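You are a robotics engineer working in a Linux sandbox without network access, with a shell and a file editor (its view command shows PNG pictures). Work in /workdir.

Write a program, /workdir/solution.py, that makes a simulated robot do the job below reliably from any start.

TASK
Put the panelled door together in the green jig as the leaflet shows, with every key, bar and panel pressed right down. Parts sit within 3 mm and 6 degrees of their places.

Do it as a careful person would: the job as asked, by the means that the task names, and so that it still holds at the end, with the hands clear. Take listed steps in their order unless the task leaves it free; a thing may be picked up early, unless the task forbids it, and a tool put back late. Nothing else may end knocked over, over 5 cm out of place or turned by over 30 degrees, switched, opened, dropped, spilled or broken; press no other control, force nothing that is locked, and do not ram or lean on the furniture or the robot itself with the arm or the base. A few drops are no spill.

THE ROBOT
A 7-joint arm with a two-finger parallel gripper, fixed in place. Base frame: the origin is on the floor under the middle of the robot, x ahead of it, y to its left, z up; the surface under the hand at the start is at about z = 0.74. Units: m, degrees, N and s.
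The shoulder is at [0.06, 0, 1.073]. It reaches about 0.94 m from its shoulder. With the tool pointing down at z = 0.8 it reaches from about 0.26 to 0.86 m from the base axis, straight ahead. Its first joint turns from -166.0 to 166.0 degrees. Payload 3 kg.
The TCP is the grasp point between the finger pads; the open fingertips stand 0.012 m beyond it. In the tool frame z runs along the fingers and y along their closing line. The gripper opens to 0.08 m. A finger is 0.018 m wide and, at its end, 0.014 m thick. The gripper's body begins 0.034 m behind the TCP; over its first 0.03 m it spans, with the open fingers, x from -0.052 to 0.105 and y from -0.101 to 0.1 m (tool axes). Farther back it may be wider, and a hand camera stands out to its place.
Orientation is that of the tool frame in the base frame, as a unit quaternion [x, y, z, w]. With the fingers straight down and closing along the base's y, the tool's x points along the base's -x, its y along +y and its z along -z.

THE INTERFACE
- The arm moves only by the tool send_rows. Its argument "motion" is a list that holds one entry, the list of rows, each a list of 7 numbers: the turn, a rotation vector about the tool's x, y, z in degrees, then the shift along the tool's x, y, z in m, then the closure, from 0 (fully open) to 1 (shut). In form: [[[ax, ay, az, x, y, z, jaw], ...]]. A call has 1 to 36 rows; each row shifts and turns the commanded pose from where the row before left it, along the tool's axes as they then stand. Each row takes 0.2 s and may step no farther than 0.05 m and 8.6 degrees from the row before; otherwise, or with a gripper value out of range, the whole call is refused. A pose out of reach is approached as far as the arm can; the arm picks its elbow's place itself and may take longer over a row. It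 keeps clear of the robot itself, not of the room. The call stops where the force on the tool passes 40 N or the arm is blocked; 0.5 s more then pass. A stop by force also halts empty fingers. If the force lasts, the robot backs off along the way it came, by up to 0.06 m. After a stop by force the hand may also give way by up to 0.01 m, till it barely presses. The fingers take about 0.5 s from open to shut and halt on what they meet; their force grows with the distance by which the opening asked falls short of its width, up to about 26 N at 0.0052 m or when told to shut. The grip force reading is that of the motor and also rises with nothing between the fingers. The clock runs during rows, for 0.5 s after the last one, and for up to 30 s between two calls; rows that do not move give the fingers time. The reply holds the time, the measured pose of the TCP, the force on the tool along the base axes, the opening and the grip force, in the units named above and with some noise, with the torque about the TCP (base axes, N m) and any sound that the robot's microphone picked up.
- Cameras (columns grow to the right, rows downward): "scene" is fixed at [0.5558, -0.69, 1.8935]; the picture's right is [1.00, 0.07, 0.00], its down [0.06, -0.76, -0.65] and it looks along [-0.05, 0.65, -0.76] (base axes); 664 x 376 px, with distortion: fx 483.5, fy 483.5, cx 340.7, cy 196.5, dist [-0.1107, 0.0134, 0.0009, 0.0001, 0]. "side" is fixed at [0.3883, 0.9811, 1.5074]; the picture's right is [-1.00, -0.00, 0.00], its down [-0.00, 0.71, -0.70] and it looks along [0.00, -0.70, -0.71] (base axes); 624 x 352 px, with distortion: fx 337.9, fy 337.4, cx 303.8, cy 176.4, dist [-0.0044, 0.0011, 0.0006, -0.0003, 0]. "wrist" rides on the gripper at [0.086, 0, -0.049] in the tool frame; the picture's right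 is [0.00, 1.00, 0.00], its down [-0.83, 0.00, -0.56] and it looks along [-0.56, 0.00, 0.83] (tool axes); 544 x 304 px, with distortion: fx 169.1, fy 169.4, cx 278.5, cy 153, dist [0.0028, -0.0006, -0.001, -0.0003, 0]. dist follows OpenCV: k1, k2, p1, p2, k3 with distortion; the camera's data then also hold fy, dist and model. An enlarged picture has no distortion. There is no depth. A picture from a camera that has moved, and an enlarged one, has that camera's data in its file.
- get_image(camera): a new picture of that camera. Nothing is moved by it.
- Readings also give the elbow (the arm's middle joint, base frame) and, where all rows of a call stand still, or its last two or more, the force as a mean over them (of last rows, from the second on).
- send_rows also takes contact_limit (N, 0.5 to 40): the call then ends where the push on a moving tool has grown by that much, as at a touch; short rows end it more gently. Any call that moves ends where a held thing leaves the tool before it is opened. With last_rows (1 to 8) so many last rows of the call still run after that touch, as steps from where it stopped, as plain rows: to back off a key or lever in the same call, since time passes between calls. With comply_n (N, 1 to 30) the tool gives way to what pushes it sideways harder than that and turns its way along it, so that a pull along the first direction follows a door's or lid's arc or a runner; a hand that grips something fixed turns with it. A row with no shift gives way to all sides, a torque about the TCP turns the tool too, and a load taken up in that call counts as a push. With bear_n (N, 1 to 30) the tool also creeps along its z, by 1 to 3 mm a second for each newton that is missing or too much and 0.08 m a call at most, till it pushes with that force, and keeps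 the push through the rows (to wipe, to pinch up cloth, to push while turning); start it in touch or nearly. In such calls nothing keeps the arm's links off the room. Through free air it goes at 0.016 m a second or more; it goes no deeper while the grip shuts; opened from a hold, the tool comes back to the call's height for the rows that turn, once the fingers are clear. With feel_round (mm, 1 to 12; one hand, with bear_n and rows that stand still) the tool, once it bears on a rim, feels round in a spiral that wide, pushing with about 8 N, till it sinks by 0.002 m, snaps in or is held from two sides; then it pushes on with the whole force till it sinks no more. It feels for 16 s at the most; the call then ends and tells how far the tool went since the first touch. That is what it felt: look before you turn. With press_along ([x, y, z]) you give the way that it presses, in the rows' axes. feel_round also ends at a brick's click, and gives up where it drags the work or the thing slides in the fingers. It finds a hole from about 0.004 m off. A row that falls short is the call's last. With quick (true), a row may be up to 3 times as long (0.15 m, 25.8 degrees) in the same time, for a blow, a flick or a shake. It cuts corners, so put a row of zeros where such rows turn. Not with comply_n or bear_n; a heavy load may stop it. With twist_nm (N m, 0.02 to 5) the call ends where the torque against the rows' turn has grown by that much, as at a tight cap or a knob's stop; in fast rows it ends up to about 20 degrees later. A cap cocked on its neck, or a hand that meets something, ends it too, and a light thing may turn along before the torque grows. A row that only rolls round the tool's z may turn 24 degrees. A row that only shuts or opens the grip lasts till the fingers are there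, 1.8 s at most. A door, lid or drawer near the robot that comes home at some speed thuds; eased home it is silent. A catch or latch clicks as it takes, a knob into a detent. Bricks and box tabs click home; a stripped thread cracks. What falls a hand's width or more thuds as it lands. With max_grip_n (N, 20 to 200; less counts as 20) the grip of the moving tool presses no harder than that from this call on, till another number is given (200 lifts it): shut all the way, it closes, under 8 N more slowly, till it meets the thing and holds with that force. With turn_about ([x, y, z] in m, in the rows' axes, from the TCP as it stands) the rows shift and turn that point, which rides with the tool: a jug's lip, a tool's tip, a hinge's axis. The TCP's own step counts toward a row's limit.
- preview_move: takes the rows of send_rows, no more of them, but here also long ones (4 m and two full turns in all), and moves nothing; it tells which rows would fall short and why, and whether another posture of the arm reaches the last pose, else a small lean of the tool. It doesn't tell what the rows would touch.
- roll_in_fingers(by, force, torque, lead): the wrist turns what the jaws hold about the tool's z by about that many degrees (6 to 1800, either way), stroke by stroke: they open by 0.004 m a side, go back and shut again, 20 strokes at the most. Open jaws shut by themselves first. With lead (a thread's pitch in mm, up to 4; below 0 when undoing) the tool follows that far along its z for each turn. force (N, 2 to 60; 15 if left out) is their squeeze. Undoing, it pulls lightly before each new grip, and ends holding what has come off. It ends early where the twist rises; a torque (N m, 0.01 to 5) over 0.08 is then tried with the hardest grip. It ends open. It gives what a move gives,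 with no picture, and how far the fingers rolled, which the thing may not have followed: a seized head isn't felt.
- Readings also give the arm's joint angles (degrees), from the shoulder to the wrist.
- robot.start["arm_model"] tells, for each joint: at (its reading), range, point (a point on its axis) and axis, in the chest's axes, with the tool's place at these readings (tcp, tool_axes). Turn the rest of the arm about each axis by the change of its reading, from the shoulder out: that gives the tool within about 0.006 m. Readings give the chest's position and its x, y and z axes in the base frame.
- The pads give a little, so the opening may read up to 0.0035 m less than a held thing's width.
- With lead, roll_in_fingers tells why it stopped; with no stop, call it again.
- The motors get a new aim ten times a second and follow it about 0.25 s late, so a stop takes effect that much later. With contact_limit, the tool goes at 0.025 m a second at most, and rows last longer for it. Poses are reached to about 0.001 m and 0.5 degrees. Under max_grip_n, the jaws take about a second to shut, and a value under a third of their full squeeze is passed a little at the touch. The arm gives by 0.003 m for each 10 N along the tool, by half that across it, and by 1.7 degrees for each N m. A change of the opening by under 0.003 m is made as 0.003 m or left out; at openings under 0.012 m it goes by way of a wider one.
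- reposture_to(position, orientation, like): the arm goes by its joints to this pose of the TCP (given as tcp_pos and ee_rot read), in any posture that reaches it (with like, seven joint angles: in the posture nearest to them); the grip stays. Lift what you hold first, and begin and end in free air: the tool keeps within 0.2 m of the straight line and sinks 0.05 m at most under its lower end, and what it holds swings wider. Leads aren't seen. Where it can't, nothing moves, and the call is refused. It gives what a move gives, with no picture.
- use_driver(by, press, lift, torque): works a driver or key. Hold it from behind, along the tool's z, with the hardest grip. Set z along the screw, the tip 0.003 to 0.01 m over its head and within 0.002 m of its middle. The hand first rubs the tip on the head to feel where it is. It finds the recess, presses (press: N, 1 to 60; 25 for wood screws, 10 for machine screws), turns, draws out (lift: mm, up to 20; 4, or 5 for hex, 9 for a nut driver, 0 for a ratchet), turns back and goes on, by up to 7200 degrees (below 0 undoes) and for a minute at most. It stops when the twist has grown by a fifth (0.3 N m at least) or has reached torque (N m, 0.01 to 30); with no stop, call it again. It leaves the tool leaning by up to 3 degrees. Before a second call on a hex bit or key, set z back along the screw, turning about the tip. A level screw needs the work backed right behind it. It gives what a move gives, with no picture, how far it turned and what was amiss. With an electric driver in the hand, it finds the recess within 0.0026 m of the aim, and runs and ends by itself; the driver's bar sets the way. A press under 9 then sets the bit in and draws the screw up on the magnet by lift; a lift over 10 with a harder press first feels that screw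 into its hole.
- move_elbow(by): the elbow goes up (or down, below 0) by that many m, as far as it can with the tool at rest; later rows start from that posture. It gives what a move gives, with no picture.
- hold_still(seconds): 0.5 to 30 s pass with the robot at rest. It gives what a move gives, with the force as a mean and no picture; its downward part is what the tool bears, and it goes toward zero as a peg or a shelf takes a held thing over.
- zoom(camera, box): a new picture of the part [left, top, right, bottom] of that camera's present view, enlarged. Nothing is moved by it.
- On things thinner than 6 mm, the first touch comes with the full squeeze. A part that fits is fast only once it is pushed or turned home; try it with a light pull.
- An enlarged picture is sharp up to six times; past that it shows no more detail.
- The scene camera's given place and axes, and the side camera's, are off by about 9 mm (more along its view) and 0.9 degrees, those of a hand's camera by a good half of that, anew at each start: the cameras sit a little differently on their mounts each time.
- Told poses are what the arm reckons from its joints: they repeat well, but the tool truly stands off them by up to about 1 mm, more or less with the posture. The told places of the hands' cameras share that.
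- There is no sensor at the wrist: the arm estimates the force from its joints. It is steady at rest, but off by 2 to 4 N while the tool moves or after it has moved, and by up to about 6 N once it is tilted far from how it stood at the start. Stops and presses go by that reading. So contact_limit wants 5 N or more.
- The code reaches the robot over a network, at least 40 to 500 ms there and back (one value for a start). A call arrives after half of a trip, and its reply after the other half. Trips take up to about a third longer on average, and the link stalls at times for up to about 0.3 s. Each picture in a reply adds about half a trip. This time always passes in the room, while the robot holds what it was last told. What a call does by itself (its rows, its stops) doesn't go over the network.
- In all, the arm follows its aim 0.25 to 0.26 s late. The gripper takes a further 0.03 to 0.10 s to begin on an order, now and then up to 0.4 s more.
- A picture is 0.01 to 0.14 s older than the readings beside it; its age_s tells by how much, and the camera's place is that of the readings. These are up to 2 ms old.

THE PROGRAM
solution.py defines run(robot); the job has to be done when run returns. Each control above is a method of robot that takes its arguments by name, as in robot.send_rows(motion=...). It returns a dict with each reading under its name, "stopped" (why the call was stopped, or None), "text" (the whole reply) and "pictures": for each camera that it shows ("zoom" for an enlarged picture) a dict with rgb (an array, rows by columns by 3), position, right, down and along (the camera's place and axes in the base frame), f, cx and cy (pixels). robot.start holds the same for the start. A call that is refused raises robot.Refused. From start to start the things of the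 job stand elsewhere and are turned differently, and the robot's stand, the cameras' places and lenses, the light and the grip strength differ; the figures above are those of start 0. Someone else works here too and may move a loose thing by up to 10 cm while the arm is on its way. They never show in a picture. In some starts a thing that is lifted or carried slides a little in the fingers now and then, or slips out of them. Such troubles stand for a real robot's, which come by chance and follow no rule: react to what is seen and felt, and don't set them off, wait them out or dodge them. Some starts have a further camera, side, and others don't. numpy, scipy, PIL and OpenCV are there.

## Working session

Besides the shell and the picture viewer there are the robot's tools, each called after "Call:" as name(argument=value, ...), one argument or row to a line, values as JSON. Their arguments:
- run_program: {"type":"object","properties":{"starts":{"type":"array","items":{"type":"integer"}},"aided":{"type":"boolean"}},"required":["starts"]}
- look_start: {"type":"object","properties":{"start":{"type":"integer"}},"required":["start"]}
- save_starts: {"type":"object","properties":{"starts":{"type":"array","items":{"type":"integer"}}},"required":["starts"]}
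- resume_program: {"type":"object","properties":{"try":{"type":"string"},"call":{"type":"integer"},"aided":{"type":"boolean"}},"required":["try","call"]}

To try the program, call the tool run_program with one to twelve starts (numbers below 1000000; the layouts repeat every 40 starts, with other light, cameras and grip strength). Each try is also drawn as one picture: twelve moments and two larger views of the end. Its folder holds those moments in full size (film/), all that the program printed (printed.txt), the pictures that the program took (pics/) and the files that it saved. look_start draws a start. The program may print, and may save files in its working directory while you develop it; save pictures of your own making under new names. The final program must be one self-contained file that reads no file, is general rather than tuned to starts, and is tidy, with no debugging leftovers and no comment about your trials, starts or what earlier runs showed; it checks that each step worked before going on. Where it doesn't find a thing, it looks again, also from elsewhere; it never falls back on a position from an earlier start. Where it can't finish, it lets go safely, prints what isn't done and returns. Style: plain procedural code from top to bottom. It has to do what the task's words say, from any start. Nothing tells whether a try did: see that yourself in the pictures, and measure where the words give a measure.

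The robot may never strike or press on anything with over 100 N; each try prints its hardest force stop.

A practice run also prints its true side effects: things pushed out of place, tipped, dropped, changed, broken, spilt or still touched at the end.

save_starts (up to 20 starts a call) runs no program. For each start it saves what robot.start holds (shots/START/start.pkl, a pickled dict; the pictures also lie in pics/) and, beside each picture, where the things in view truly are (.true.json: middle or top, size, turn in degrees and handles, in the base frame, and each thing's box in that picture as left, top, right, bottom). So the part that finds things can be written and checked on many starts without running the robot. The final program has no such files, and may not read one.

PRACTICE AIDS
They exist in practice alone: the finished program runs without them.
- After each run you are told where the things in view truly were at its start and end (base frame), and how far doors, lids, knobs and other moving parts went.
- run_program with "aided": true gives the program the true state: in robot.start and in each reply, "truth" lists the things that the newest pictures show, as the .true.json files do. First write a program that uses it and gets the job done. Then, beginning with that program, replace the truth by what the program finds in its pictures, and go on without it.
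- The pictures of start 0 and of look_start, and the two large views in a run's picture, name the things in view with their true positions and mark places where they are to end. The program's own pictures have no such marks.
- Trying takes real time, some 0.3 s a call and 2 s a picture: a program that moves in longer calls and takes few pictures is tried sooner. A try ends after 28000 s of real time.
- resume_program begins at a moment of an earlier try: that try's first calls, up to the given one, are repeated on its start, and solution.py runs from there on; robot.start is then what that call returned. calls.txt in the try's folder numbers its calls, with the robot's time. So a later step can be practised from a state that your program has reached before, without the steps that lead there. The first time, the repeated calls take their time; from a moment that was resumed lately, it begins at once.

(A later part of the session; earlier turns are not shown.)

Call:
run_program(
  starts=[80,83,84,86,88,89,91,92,94,96,97,99],
  aided=true,
)

```text
start 80: the program ran to its end; ended at 1533 s after 1020 calls; force stops 2, the hardest at 58 N; side effects: none; picture: runs/045_start80/film.png
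truly, at the start (base frame, m): long mitred stile middle [0.199, 0.567, 0.757], turned 45.0 degrees; short mitred rail middle [0.325, 0.5, 0.757], turned 45.0 degrees; short cross bar middle [0.704, 0.065, 0.754], turned 45.0 degrees; long mitred stile middle [0.247, 0.519, 0.757], turned 45.0 degrees; short mitred rail middle [0.372, 0.451, 0.757], turned 45.0 degrees; short cross bar middle [0.732, 0.036, 0.754], turned 45.0 degrees; long middle bar middle [0.688, 0.11, 0.757], turned 45.0 degrees; walnut panel middle [0.737, -0.111, 0.758], turned -45.0 degrees; walnut panel middle [0.844, -0.006, 0.758], turned -45.0 degrees; oak panel middle [0.79, -0.058, 0.758], turned -45.0 degrees; oak panel middle [0.857, 0.112, 0.758], turned -45.0 degrees; walnut panel middle [0.921, 0.057, 0.758], turned -116.0 degrees; walnut panel middle [0.679, -0.067, 0.758], turned -45.0 degrees; butterfly key middle [0.199, 0.368, 0.76], turned -55.0 degrees; butterfly key middle [0.23, 0.312, 0.76], turned -70.0 degrees; butterfly key middle [0.231, 0.399, 0.76], turned -39.0 degrees
truly, at the end (base frame, m): long mitred stile middle [0.47, 0.202, 0.768], turned -45.0 degrees; short mitred rail middle [0.452, 0.353, 0.763], turned -135.0 degrees; short cross bar middle [0.486, 0.317, 0.778], turned 47.0 degrees; long mitred stile middle [0.596, 0.326, 0.763], turned 135.0 degrees; short mitred rail middle [0.681, 0.17, 0.762], turned 16.0 degrees; short cross bar middle [0.513, 0.29, 0.774], turned 49.0 degrees; long middle bar middle [0.557, 0.286, 0.765], turned 149.0 degrees; walnut panel middle [0.737, -0.111, 0.758], turned -45.0 degrees; walnut panel middle [0.844, -0.006, 0.758], turned -45.0 degrees; oak panel middle [0.79, -0.058, 0.758], turned -45.0 degrees; oak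 panel middle [0.857, 0.112, 0.758], turned -45.0 degrees; walnut panel middle [0.921, 0.057, 0.758], turned -116.0 degrees; walnut panel middle [0.679, -0.067, 0.758], turned -45.0 degrees; butterfly key middle [0.511, 0.414, 0.771], turned -1.0 degrees; butterfly key middle [0.765, 0.193, 0.767], turned -119.0 degrees; butterfly key middle [0.444, 0.299, 0.77], turned 56.0 degrees
Not done: cross bar, cross bar, oak panel, oak panel, walnut panel, walnut panel, walnut panel, walnut panel
real 2004 s; cpu 106 s; MB 381 calls 1020 placed 9

start 83: the program ran to its end; ended at 1399 s after 937 calls; force stops 1, the hardest at 40 N; side effects: none; picture: runs/045_start83/film.png
truly, at the start (base frame, m): long mitred stile middle [0.179, 0.761, 0.757], turned 38.0 degrees; short mitred rail middle [0.295, 0.679, 0.757], turned 38.0 degrees; short cross bar middle [0.656, 0.242, 0.754], turned 44.0 degrees; long mitred stile middle [0.22, 0.707, 0.757], turned 38.0 degrees; short mitred rail middle [0.337, 0.626, 0.757], turned 38.0 degrees; short cross bar middle [0.684, 0.214, 0.754], turned 44.0 degrees; long middle bar middle [0.64, 0.288, 0.757], turned 44.0 degrees; walnut panel middle [0.687, 0.066, 0.758], turned -46.0 degrees; walnut panel middle [0.795, 0.171, 0.758], turned -46.0 degrees; oak panel middle [0.741, 0.118, 0.758], turned -46.0 degrees; oak panel middle [0.81, 0.288, 0.758], turned -46.0 degrees; walnut panel middle [0.896, 0.254, 0.758], turned 107.0 degrees; walnut panel middle [0.63, 0.111, 0.758], turned -46.0 degrees; butterfly key middle [0.138, 0.55, 0.76], turned -90.0 degrees; butterfly key middle [0.189, 0.519, 0.76], turned -54.0 degrees; butterfly key middle [0.19, 0.591, 0.76], turned -46.0 degrees
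truly, at the end (base frame, m): long mitred stile middle [0.441, 0.385, 0.763], turned -45.0 degrees; short mitred rail middle [0.586, 0.359, 0.763], turned 45.0 degrees; short cross bar middle [0.474, 0.471, 0.766], turned 45.0 degrees; long mitred stile middle [0.56, 0.504, 0.763], turned 135.0 degrees; short mitred rail middle [0.415, 0.53, 0.763], turned -135.0 degrees; short cross bar middle [0.527, 0.418, 0.766], turned 45.0 degrees; long middle bar middle [0.501, 0.444, 0.763], turned 135.0 degrees; walnut panel middle [0.422, 0.471, 0.769], turned -45.0 degrees; walnut panel middle [0.579, 0.418, 0.769], turned -45.0 degrees; oak panel middle [0.527, 0.47, 0.769], turned -45.0 degrees; oak panel middle [0.474, 0.419, 0.769], turned -45.0 degrees; walnut panel middle [0.527, 0.366, 0.769], turned 135.0 degrees; walnut panel middle [0.474, 0.523, 0.769], turned -45.0 degrees; butterfly key middle [0.527, 0.298, 0.771], turned 180.0 degrees; butterfly key middle [0.354, 0.471, 0.771], turned -92.0 degrees; butterfly key middle [0.647, 0.418, 0.771], turned -90.0 degrees
real 1718 s; cpu 71 s; MB 373 calls 937 placed 17

start 84: the program ran to its end; ended at 1317 s after 922 calls; force stops 0; side effects: none; picture: runs/045_start84/film.png
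truly, at the start (base frame, m): long mitred stile middle [0.263, 0.681, 0.757], turned 48.0 degrees; short mitred rail middle [0.353, 0.548, 0.757], turned 48.0 degrees; short cross bar middle [0.696, 0.111, 0.754], turned 46.0 degrees; long mitred stile middle [0.275, 0.563, 0.757], turned 48.0 degrees; short mitred rail middle [0.403, 0.502, 0.757], turned 48.0 degrees; short cross bar middle [0.724, 0.083, 0.754], turned 46.0 degrees; long middle bar middle [0.678, 0.156, 0.757], turned 46.0 degrees; walnut panel middle [0.732, -0.064, 0.758], turned -44.0 degrees; walnut panel middle [0.836, 0.044, 0.758], turned -44.0 degrees; oak panel middle [0.784, -0.01, 0.758], turned -44.0 degrees; oak panel middle [0.848, 0.161, 0.758], turned -44.0 degrees; walnut panel middle [0.932, 0.107, 0.758], turned -6.0 degrees; walnut panel middle [0.673, -0.021, 0.758], turned -44.0 degrees; butterfly key middle [0.235, 0.41, 0.76], turned -52.0 degrees; butterfly key middle [0.276, 0.372, 0.76], turned -44.0 degrees; butterfly key middle [0.265, 0.443, 0.76], turned -36.0 degrees
truly, at the end (base frame, m): long mitred stile middle [0.477, 0.279, 0.763], turned -45.0 degrees; short mitred rail middle [0.451, 0.423, 0.763], turned -135.0 degrees; short cross bar middle [0.51, 0.364, 0.766], turned 45.0 degrees; long mitred stile middle [0.596, 0.397, 0.763], turned 135.0 degrees; short mitred rail middle [0.622, 0.252, 0.763], turned 45.0 degrees; short cross bar middle [0.562, 0.312, 0.765], turned 45.0 degrees; long middle bar middle [0.537, 0.338, 0.763], turned 135.0 degrees; walnut panel middle [0.458, 0.364, 0.769], turned -45.0 degrees; walnut panel middle [0.563, 0.26, 0.769], turned -45.0 degrees; oak panel middle [0.562, 0.364, 0.769], turned -45.0 degrees; oak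 panel middle [0.51, 0.312, 0.769], turned -45.0 degrees; walnut panel middle [0.615, 0.312, 0.769], turned 45.0 degrees; walnut panel middle [0.51, 0.416, 0.769], turned -45.0 degrees; butterfly key middle [0.51, 0.484, 0.771], turned 0.0 degrees; butterfly key middle [0.682, 0.312, 0.771], turned -90.0 degrees; butterfly key middle [0.39, 0.364, 0.771], turned -92.0 degrees
real 1677 s; cpu 69 s; MB 380 calls 922 placed 17

start 86: the program ran to its end; ended at 1426 s after 962 calls; force stops 0; side effects: none; picture: runs/045_start86/film.png
truly, at the start (base frame, m): long mitred stile middle [0.216, 0.577, 0.757], turned -137.0 degrees; short mitred rail middle [0.315, 0.458, 0.757], turned 45.0 degrees; short cross bar middle [0.66, 0.026, 0.754], turned 46.0 degrees; long mitred stile middle [0.237, 0.477, 0.757], turned 45.0 degrees; short mitred rail middle [0.363, 0.41, 0.757], turned 45.0 degrees; short cross bar middle [0.689, -0.002, 0.754], turned 46.0 degrees; long middle bar middle [0.642, 0.071, 0.757], turned 46.0 degrees; walnut panel middle [0.696, -0.149, 0.758], turned -44.0 degrees; walnut panel middle [0.801, -0.042, 0.758], turned -44.0 degrees; oak panel middle [0.748, -0.096, 0.758], turned -44.0 degrees; oak panel middle [0.812, 0.075, 0.758], turned -44.0 degrees; walnut panel middle [0.853, 0.012, 0.758], turned -44.0 degrees; walnut panel middle [0.638, -0.106, 0.758], turned -44.0 degrees; butterfly key middle [0.163, 0.281, 0.752], turned 63.0 degrees; butterfly key middle [0.23, 0.286, 0.76], turned -47.0 degrees; butterfly key middle [0.223, 0.357, 0.76], turned -39.0 degrees
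truly, at the end (base frame, m): long mitred stile middle [0.441, 0.172, 0.763], turned -45.0 degrees; short mitred rail middle [0.586, 0.146, 0.763], turned 45.0 degrees; short cross bar middle [0.474, 0.258, 0.765], turned 45.0 degrees; long mitred stile middle [0.56, 0.291, 0.763], turned 135.0 degrees; short mitred rail middle [0.415, 0.317, 0.763], turned -135.0 degrees; short cross bar middle [0.527, 0.205, 0.765], turned 45.0 degrees; long middle bar middle [0.501, 0.231, 0.763], turned 135.0 degrees; walnut panel middle [0.423, 0.258, 0.769], turned -45.0 degrees; walnut panel middle [0.579, 0.205, 0.769], turned -45.0 degrees; oak panel middle [0.527, 0.257, 0.769], turned -45.0 degrees; oak panel middle [0.475, 0.205, 0.769], turned -45.0 degrees; walnut panel middle [0.527, 0.153, 0.769], turned -45.0 degrees; walnut panel middle [0.475, 0.31, 0.769], turned -45.0 degrees; butterfly key middle [0.474, 0.378, 0.771], turned 180.0 degrees; butterfly key middle [0.527, 0.085, 0.771], turned 0.0 degrees; butterfly key middle [0.646, 0.205, 0.771], turned -89.0 degrees
real 1890 s; cpu 67 s; MB 380 calls 962 placed 17

start 88: the program ran to its end; ended at 1466 s after 931 calls; force stops 0; side effects: none; picture: runs/045_start88/film.png
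truly, at the start (base frame, m): long mitred stile middle [0.463, 0.368, 0.757], turned -5.0 degrees; short mitred rail middle [0.493, 0.229, 0.757], turned -5.0 degrees; short cross bar middle [0.408, -0.382, 0.754], turned 1.0 degrees; long mitred stile middle [0.457, 0.3, 0.757], turned -5.0 degrees; short mitred rail middle [0.487, 0.161, 0.757], turned -5.0 degrees; short cross bar middle [0.408, -0.422, 0.754], turned 1.0 degrees; long middle bar middle [0.427, -0.338, 0.757], turned 1.0 degrees; walnut panel middle [0.31, -0.532, 0.758], turned -89.0 degrees; walnut panel middle [0.46, -0.529, 0.758], turned -89.0 degrees; oak panel middle [0.385, -0.531, 0.758], turned -89.0 degrees; oak panel middle [0.551, -0.454, 0.758], turned -89.0 degrees; walnut panel middle [0.535, -0.528, 0.758], turned -89.0 degrees; walnut panel middle [0.299, -0.46, 0.758], turned -89.0 degrees; butterfly key middle [0.291, 0.233, 0.76], turned -157.0 degrees; butterfly key middle [0.306, 0.183, 0.76], turned -97.0 degrees; butterfly key middle [0.356, 0.235, 0.76], turned -89.0 degrees
truly, at the end (base frame, m): long mitred stile middle [0.383, -0.09, 0.763], turned -90.0 degrees; short mitred rail middle [0.468, 0.03, 0.763], turned -180.0 degrees; short cross bar middle [0.468, -0.054, 0.766], turned 0.0 degrees; long mitred stile middle [0.552, -0.091, 0.763], turned 90.0 degrees; short mitred rail middle [0.468, -0.212, 0.763], turned 0.0 degrees; short cross bar middle [0.468, -0.128, 0.765], turned 0.0 degrees; long middle bar middle [0.468, -0.09, 0.763], turned 90.0 degrees; walnut panel middle [0.431, -0.017, 0.769], turned -90.0 degrees; walnut panel middle [0.505, -0.165, 0.769], turned -90.0 degrees; oak panel middle [0.505, -0.091, 0.769], turned -90.0 degrees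; oak panel middle [0.431, -0.09, 0.769], turned -90.0 degrees; walnut panel middle [0.431, -0.165, 0.769], turned -90.0 degrees; walnut panel middle [0.504, -0.017, 0.769], turned -90.0 degrees; butterfly key middle [0.553, 0.032, 0.771], turned 135.0 degrees; butterfly key middle [0.553, -0.213, 0.771], turned -135.0 degrees; butterfly key middle [0.382, 0.031, 0.771], turned -135.0 degrees
real 1865 s; cpu 63 s; MB 380 calls 931 placed 17

start 89: the program ran to its end; ended at 1270 s after 900 calls; force stops 0; side effects: none; picture: runs/045_start89/film.png
truly, at the start (base frame, m): long mitred stile middle [0.167, 0.664, 0.757], turned 44.0 degrees; short mitred rail middle [0.291, 0.595, 0.757], turned 44.0 degrees; short cross bar middle [0.655, 0.166, 0.754], turned 47.0 degrees; long mitred stile middle [0.214, 0.615, 0.757], turned 44.0 degrees; short mitred rail middle [0.338, 0.546, 0.757], turned 44.0 degrees; short cross bar middle [0.684, 0.139, 0.754], turned 47.0 degrees; long middle bar middle [0.636, 0.211, 0.757], turned 47.0 degrees; walnut panel middle [0.696, -0.008, 0.758], turned -43.0 degrees; walnut panel middle [0.798, 0.103, 0.758], turned -43.0 degrees; oak panel middle [0.747, 0.047, 0.758], turned -43.0 degrees; oak panel middle [0.805, 0.221, 0.758], turned -43.0 degrees; walnut panel middle [0.885, 0.159, 0.758], turned 133.0 degrees; walnut panel middle [0.636, 0.034, 0.758], turned -43.0 degrees; butterfly key middle [0.142, 0.472, 0.76], turned -103.0 degrees; butterfly key middle [0.209, 0.413, 0.76], turned -165.0 degrees; butterfly key middle [0.196, 0.496, 0.76], turned -40.0 degrees
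truly, at the end (base frame, m): long mitred stile middle [0.442, 0.314, 0.763], turned -45.0 degrees; short mitred rail middle [0.416, 0.459, 0.763], turned -135.0 degrees; short cross bar middle [0.475, 0.399, 0.765], turned 45.0 degrees; long mitred stile middle [0.56, 0.432, 0.763], turned 135.0 degrees; short mitred rail middle [0.586, 0.288, 0.763], turned 45.0 degrees; short cross bar middle [0.527, 0.347, 0.766], turned 45.0 degrees; long middle bar middle [0.501, 0.373, 0.763], turned 135.0 degrees; walnut panel middle [0.423, 0.399, 0.769], turned -45.0 degrees; walnut panel middle [0.58, 0.347, 0.769], turned -45.0 degrees; oak panel middle [0.527, 0.4, 0.769], turned -45.0 degrees; oak panel middle [0.475, 0.348, 0.769], turned -45.0 degrees; walnut panel middle [0.527, 0.295, 0.769], turned 135.0 degrees; walnut panel middle [0.475, 0.452, 0.769], turned -45.0 degrees; butterfly key middle [0.475, 0.519, 0.771], turned 180.0 degrees; butterfly key middle [0.647, 0.347, 0.771], turned 90.0 degrees; butterfly key middle [0.355, 0.399, 0.771], turned -90.0 degrees
real 1601 s; cpu 63 s; MB 379 calls 900 placed 17

start 91: the program ran to its end; ended at 1568 s after 857 calls; force stops 1, the hardest at 40 N; side effects: none; picture: runs/045_start91/film.png
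truly, at the start (base frame, m): long mitred stile middle [0.182, 0.553, 0.757], turned -142.0 degrees; short mitred rail middle [0.315, 0.458, 0.757], turned 45.0 degrees; short cross bar middle [0.656, -0.007, 0.754], turned 47.0 degrees; long mitred stile middle [0.238, 0.477, 0.757], turned 45.0 degrees; short mitred rail middle [0.363, 0.41, 0.757], turned 45.0 degrees; short cross bar middle [0.685, -0.035, 0.754], turned 47.0 degrees; long middle bar middle [0.638, 0.038, 0.757], turned 47.0 degrees; walnut panel middle [0.695, -0.181, 0.758], turned -43.0 degrees; walnut panel middle [0.798, -0.072, 0.758], turned -43.0 degrees; oak panel middle [0.746, -0.127, 0.758], turned -43.0 degrees; oak panel middle [0.807, 0.045, 0.758], turned -43.0 degrees; walnut panel middle [0.899, 0.015, 0.758], turned 25.0 degrees; walnut panel middle [0.636, -0.139, 0.758], turned -43.0 degrees; butterfly key middle [0.136, 0.332, 0.752], turned -46.0 degrees; butterfly key middle [0.196, 0.255, 0.747], turned 128.0 degrees; butterfly key middle [0.223, 0.357, 0.76], turned -39.0 degrees
truly, at the end (base frame, m): long mitred stile middle [0.44, 0.171, 0.763], turned -45.0 degrees; short mitred rail middle [0.414, 0.316, 0.763], turned -135.0 degrees; short cross bar middle [0.563, 0.215, 0.778], turned 42.0 degrees; long mitred stile middle [0.559, 0.29, 0.763], turned 135.0 degrees; short mitred rail middle [0.585, 0.145, 0.763], turned 45.0 degrees; short cross bar middle [0.473, 0.257, 0.766], turned 45.0 degrees; long middle bar middle [0.499, 0.231, 0.763], turned 135.0 degrees; walnut panel middle [0.695, -0.181, 0.758], turned -43.0 degrees; walnut panel middle [0.798, -0.072, 0.758], turned -43.0 degrees; oak panel middle [0.746, -0.127, 0.758], turned -43.0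 degrees; oak panel middle [0.807, 0.045, 0.758], turned -43.0 degrees; walnut panel middle [0.899, 0.015, 0.758], turned 25.0 degrees; walnut panel middle [0.636, -0.139, 0.758], turned -43.0 degrees; butterfly key middle [0.353, 0.257, 0.772], turned -91.0 degrees; butterfly key middle [0.526, 0.085, 0.771], turned -180.0 degrees; butterfly key middle [0.473, 0.377, 0.772], turned 0.0 degrees
Not done: cross bar, oak panel, oak panel, walnut panel, walnut panel, walnut panel, walnut panel
real 1345 s; cpu 118 s; MB 379 calls 857 placed 10

start 92: the program ran to its end; ended at 1732 s after 990 calls; force stops 0; side effects: none; picture: runs/045_start92/film.png
truly, at the start (base frame, m): long mitred stile middle [0.16, 0.539, 0.757], turned 44.0 degrees; short mitred rail middle [0.285, 0.471, 0.757], turned 44.0 degrees; short cross bar middle [0.626, 0.025, 0.754], turned 45.0 degrees; long mitred stile middle [0.208, 0.49, 0.757], turned 44.0 degrees; short mitred rail middle [0.333, 0.423, 0.757], turned 44.0 degrees; short cross bar middle [0.654, -0.003, 0.754], turned 45.0 degrees; long middle bar middle [0.609, 0.07, 0.757], turned 45.0 degrees; walnut panel middle [0.66, -0.15, 0.758], turned -45.0 degrees; walnut panel middle [0.766, -0.044, 0.758], turned -45.0 degrees; oak panel middle [0.713, -0.097, 0.758], turned -45.0 degrees; oak panel middle [0.779, 0.073, 0.758], turned -45.0 degrees; walnut panel middle [0.819, 0.009, 0.758], turned -45.0 degrees; walnut panel middle [0.602, -0.106, 0.758], turned -45.0 degrees; butterfly key middle [0.16, 0.339, 0.76], turned -56.0 degrees; butterfly key middle [0.199, 0.299, 0.76], turned -48.0 degrees; butterfly key middle [0.192, 0.371, 0.76], turned -40.0 degrees
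truly, at the end (base frame, m): long mitred stile middle [0.392, 0.175, 0.764], turned -65.0 degrees; short mitred rail middle [0.55, 0.182, 0.763], turned 45.0 degrees; short cross bar middle [0.453, 0.278, 0.776], turned 49.0 degrees; long mitred stile middle [0.524, 0.327, 0.767], turned 135.0 degrees; short mitred rail middle [0.379, 0.353, 0.763], turned -135.0 degrees; short cross bar middle [0.49, 0.241, 0.771], turned 45.0 degrees; long middle bar middle [0.464, 0.267, 0.763], turned 135.0 degrees; walnut panel middle [0.66, -0.15, 0.758], turned -45.0 degrees; walnut panel middle [0.766, -0.044, 0.758], turned -45.0 degrees; oak panel middle [0.713, -0.097, 0.758], turned -45.0 degrees; oak panel middle [0.779, 0.073, 0.758], turned -45.0 degrees; walnut panel middle [0.819, 0.009, 0.758], turned -45.0 degrees; walnut panel middle [0.602, -0.106, 0.758], turned -45.0 degrees; butterfly key middle [0.437, 0.413, 0.775], turned 0.0 degrees; butterfly key middle [0.339, 0.282, 0.781], turned -109.0 degrees; butterfly key middle [0.61, 0.24, 0.776], turned -91.0 degrees
Not done: cross bar, oak panel, oak panel, walnut panel, walnut panel, walnut panel, walnut panel
real 2694 s; cpu 81 s; MB 373 calls 990 placed 10

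start 94: the program ran to its end; ended at 1172 s after 718 calls; force stops 0; side effects: none; picture: runs/045_start94/film.png
truly, at the start (base frame, m): long mitred stile middle [0.452, 0.322, 0.757], turned -2.0 degrees; short mitred rail middle [0.488, 0.184, 0.757], turned -2.0 degrees; short cross bar middle [0.409, -0.41, 0.754], turned 2.0 degrees; long mitred stile middle [0.449, 0.254, 0.757], turned -2.0 degrees; short mitred rail middle [0.486, 0.116, 0.757], turned -2.0 degrees; short cross bar middle [0.41, -0.45, 0.754], turned 2.0 degrees; long middle bar middle [0.427, -0.365, 0.757], turned 2.0 degrees; walnut panel middle [0.313, -0.561, 0.758], turned -88.0 degrees; walnut panel middle [0.463, -0.556, 0.758], turned -88.0 degrees; oak panel middle [0.388, -0.559, 0.758], turned -88.0 degrees; oak panel middle [0.553, -0.48, 0.758], turned -88.0 degrees; walnut panel middle [0.538, -0.554, 0.758], turned -88.0 degrees; walnut panel middle [0.301, -0.489, 0.758], turned -88.0 degrees; butterfly key middle [0.303, 0.214, 0.76], turned -96.0 degrees; butterfly key middle [0.28, 0.138, 0.76], turned -14.0 degrees; butterfly key middle [0.341, 0.207, 0.76], turned -35.0 degrees
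truly, at the end (base frame, m): long mitred stile middle [0.382, -0.141, 0.763], turned -90.0 degrees; short mitred rail middle [0.466, -0.02, 0.763], turned -180.0 degrees; short cross bar middle [0.466, -0.104, 0.765], turned 0.0 degrees; long mitred stile middle [0.55, -0.141, 0.763], turned 90.0 degrees; short mitred rail middle [0.466, -0.262, 0.763], turned 0.0 degrees; short cross bar middle [0.466, -0.178, 0.774], turned 0.0 degrees; long middle bar middle [0.466, -0.141, 0.763], turned 90.0 degrees; walnut panel middle [0.313, -0.561, 0.758], turned -88.0 degrees; walnut panel middle [0.463, -0.556, 0.758], turned -88.0 degrees; oak panel middle [0.388, -0.559, 0.758], turned -88.0 degrees; oak panel middle [0.553, -0.48, 0.758], turned -88.0 degrees; walnut panel middle [0.538, -0.554, 0.758], turned -88.0 degrees; walnut panel middle [0.301, -0.489, 0.758], turned -88.0 degrees; butterfly key middle [0.381, -0.262, 0.771], turned -45.0 degrees; butterfly key middle [0.551, -0.263, 0.771], turned 46.0 degrees; butterfly key middle [0.381, -0.019, 0.771], turned -135.0 degrees
Not done: cross bar, oak panel, oak panel, walnut panel, walnut panel, walnut panel, walnut panel
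real 1129 s; cpu 96 s; MB 380 calls 718 placed 10

start 96: the program ran to its end; ended at 779 s after 403 calls; force stops 0; side effects: none; picture: runs/045_start96/film.png
truly, at the start (base frame, m): long mitred stile middle [0.185, 0.617, 0.757], turned 43.0 degrees; short mitred rail middle [0.343, 0.557, 0.757], turned 41.0 degrees; short cross bar middle [0.692, 0.098, 0.754], turned 46.0 degrees; long mitred stile middle [0.267, 0.58, 0.757], turned 41.0 degrees; short mitred rail middle [0.388, 0.505, 0.757], turned 41.0 degrees; short cross bar middle [0.721, 0.07, 0.754], turned 46.0 degrees; long middle bar middle [0.675, 0.143, 0.757], turned 46.0 degrees; walnut panel middle [0.728, -0.077, 0.758], turned -44.0 degrees; walnut panel middle [0.833, 0.03, 0.758], turned -44.0 degrees; oak panel middle [0.78, -0.023, 0.758], turned -44.0 degrees; oak panel middle [0.845, 0.148, 0.758], turned -44.0 degrees; walnut panel middle [0.912, 0.085, 0.758], turned -18.0 degrees; walnut panel middle [0.67, -0.034, 0.758], turned -44.0 degrees; butterfly key middle [0.122, 0.453, 0.747], turned -35.0 degrees; butterfly key middle [0.242, 0.382, 0.76], turned -1.0 degrees; butterfly key middle [0.244, 0.462, 0.76], turned -43.0 degrees
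truly, at the end (base frame, m): long mitred stile middle [0.474, 0.276, 0.763], turned -45.0 degrees; short mitred rail middle [0.449, 0.422, 0.763], turned -135.0 degrees; short cross bar middle [0.692, 0.098, 0.754], turned 46.0 degrees; long mitred stile middle [0.594, 0.396, 0.763], turned 135.0 degrees; short mitred rail middle [0.62, 0.251, 0.763], turned 45.0 degrees; short cross bar middle [0.721, 0.07, 0.754], turned 46.0 degrees; long middle bar middle [0.675, 0.143, 0.757], turned 46.0 degrees; walnut panel middle [0.728, -0.077, 0.758], turned -44.0 degrees; walnut panel middle [0.833, 0.03, 0.758], turned -44.0 degrees; oak panel middle [0.78, -0.023, 0.758], turned -44.0 degrees; oak panel middle [0.845, 0.148, 0.758], turned -44.0 degrees; walnut panel middle [0.912, 0.085, 0.758], turned -18.0 degrees; walnut panel middle [0.67, -0.034, 0.758], turned -44.0 degrees; butterfly key middle [0.267, 0.581, 0.755], turned -34.0 degrees; butterfly key middle [0.681, 0.31, 0.771], turned -90.0 degrees; butterfly key middle [0.244, 0.462, 0.76], turned -43.0 degrees
Not done: key, key, key, middle bar, cross bar, cross bar, oak panel, oak panel, walnut panel, walnut panel, walnut panel, walnut panel
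real 611 s; cpu 56 s; MB 380 calls 403 placed 5

start 97: the program ran to its end; ended at 905 s after 611 calls; force stops 0; side effects: none; picture: runs/045_start97/film.png
truly, at the start (base frame, m): long mitred stile middle [0.455, 0.268, 0.756], turned -18.0 degrees; short mitred rail middle [0.547, 0.101, 0.757], turned 0.0 degrees; short cross bar middle [0.488, -0.467, 0.754], turned -8.0 degrees; long mitred stile middle [0.505, 0.169, 0.757], turned 0.0 degrees; short mitred rail middle [0.547, 0.033, 0.757], turned 0.0 degrees; short cross bar middle [0.483, -0.507, 0.754], turned -8.0 degrees; long middle bar middle [0.514, -0.427, 0.757], turned -8.0 degrees; walnut panel middle [0.369, -0.601, 0.758], turned -98.0 degrees; walnut panel middle [0.518, -0.621, 0.758], turned -98.0 degrees; oak panel middle [0.443, -0.611, 0.758], turned -98.0 degrees; oak panel middle [0.619, -0.56, 0.758], turned -98.0 degrees; walnut panel middle [0.592, -0.631, 0.758], turned -98.0 degrees; walnut panel middle [0.369, -0.528, 0.758], turned -98.0 degrees; butterfly key middle [0.374, 0.117, 0.76], turned -72.0 degrees; butterfly key middle [0.365, 0.039, 0.76], turned -92.0 degrees; butterfly key middle [0.41, 0.095, 0.76], turned -84.0 degrees
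truly, at the end (base frame, m): long mitred stile middle [0.6, -0.191, 0.763], turned 90.0 degrees; short mitred rail middle [0.516, -0.069, 0.763], turned 180.0 degrees; short cross bar middle [0.517, -0.153, 0.774], turned 0.0 degrees; long mitred stile middle [0.432, -0.19, 0.763], turned -90.0 degrees; short mitred rail middle [0.516, -0.312, 0.763], turned 0.0 degrees; short cross bar middle [0.51, 0.168, 0.754], turned 0.0 degrees; long middle bar middle [0.516, -0.191, 0.763], turned 90.0 degrees; walnut panel middle [0.369, -0.601, 0.758], turned -98.0 degrees; walnut panel middle [0.518, -0.621, 0.758], turned -98.0 degrees; oak panel middle [0.443, -0.611, 0.758], turned -98.0 degrees; oak panel middle [0.619, -0.56, 0.758], turned -98.0 degrees; walnut panel middle [0.592, -0.631, 0.758], turned -98.0 degrees; walnut panel middle [0.369, -0.528, 0.758], turned -98.0 degrees; butterfly key middle [0.601, -0.068, 0.771], turned -45.0 degrees; butterfly key middle [0.601, -0.312, 0.771], turned -134.0 degrees; butterfly key middle [0.431, -0.069, 0.771], turned -135.0 degrees
Not done: cross bar, cross bar, oak panel, oak panel, walnut panel, walnut panel, walnut panel, walnut panel
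real 864 s; cpu 51 s; MB 380 calls 611 placed 9

start 99: the program ran to its end; ended at 1582 s after 934 calls; force stops 0; side effects: none; picture: runs/045_start99/film.png
truly, at the start (base frame, m): long mitred stile middle [0.262, 0.602, 0.757], turned 41.0 degrees; short mitred rail middle [0.383, 0.526, 0.757], turned 41.0 degrees; short cross bar middle [0.699, 0.091, 0.754], turned 45.0 degrees; long mitred stile middle [0.322, 0.57, 0.757], turned -137.0 degrees; short mitred rail middle [0.427, 0.475, 0.757], turned 41.0 degrees; short cross bar middle [0.727, 0.063, 0.754], turned 45.0 degrees; long middle bar middle [0.681, 0.136, 0.757], turned 45.0 degrees; walnut panel middle [0.734, -0.084, 0.758], turned -45.0 degrees; walnut panel middle [0.839, 0.022, 0.758], turned -45.0 degrees; oak panel middle [0.786, -0.031, 0.758], turned -45.0 degrees; oak panel middle [0.851, 0.14, 0.758], turned -45.0 degrees; walnut panel middle [0.892, 0.076, 0.758], turned -45.0 degrees; walnut panel middle [0.675, -0.041, 0.758], turned -45.0 degrees; butterfly key middle [0.199, 0.429, 0.76], turned 122.0 degrees; butterfly key middle [0.285, 0.361, 0.76], turned -51.0 degrees; butterfly key middle [0.283, 0.432, 0.76], turned -43.0 degrees
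truly, at the end (base frame, m): long mitred stile middle [0.513, 0.243, 0.763], turned -45.0 degrees; short mitred rail middle [0.487, 0.388, 0.763], turned -135.0 degrees; short cross bar middle [0.599, 0.277, 0.765], turned 45.0 degrees; long mitred stile middle [0.632, 0.362, 0.763], turned 135.0 degrees; short mitred rail middle [0.658, 0.217, 0.763], turned 45.0 degrees; short cross bar middle [0.547, 0.329, 0.765], turned 45.0 degrees; long middle bar middle [0.573, 0.303, 0.763], turned 135.0 degrees; walnut panel middle [0.599, 0.225, 0.769], turned -45.0 degrees; walnut panel middle [0.495, 0.329, 0.769], turned -45.0 degrees; oak panel middle [0.547, 0.277, 0.769], turned -45.0 degrees; oak panel middle [0.599, 0.329, 0.769], turned -45.0 degrees; walnut panel middle [0.546, 0.382, 0.769], turned -45.0 degrees; walnut panel middle [0.652, 0.277, 0.769], turned -45.0 degrees; butterfly key middle [0.546, 0.449, 0.771], turned -180.0 degrees; butterfly key middle [0.719, 0.277, 0.771], turned -90.0 degrees; butterfly key middle [0.427, 0.329, 0.771], turned -90.0 degrees
real 1965 s; cpu 75 s; MB 373 calls 934 placed 17
```

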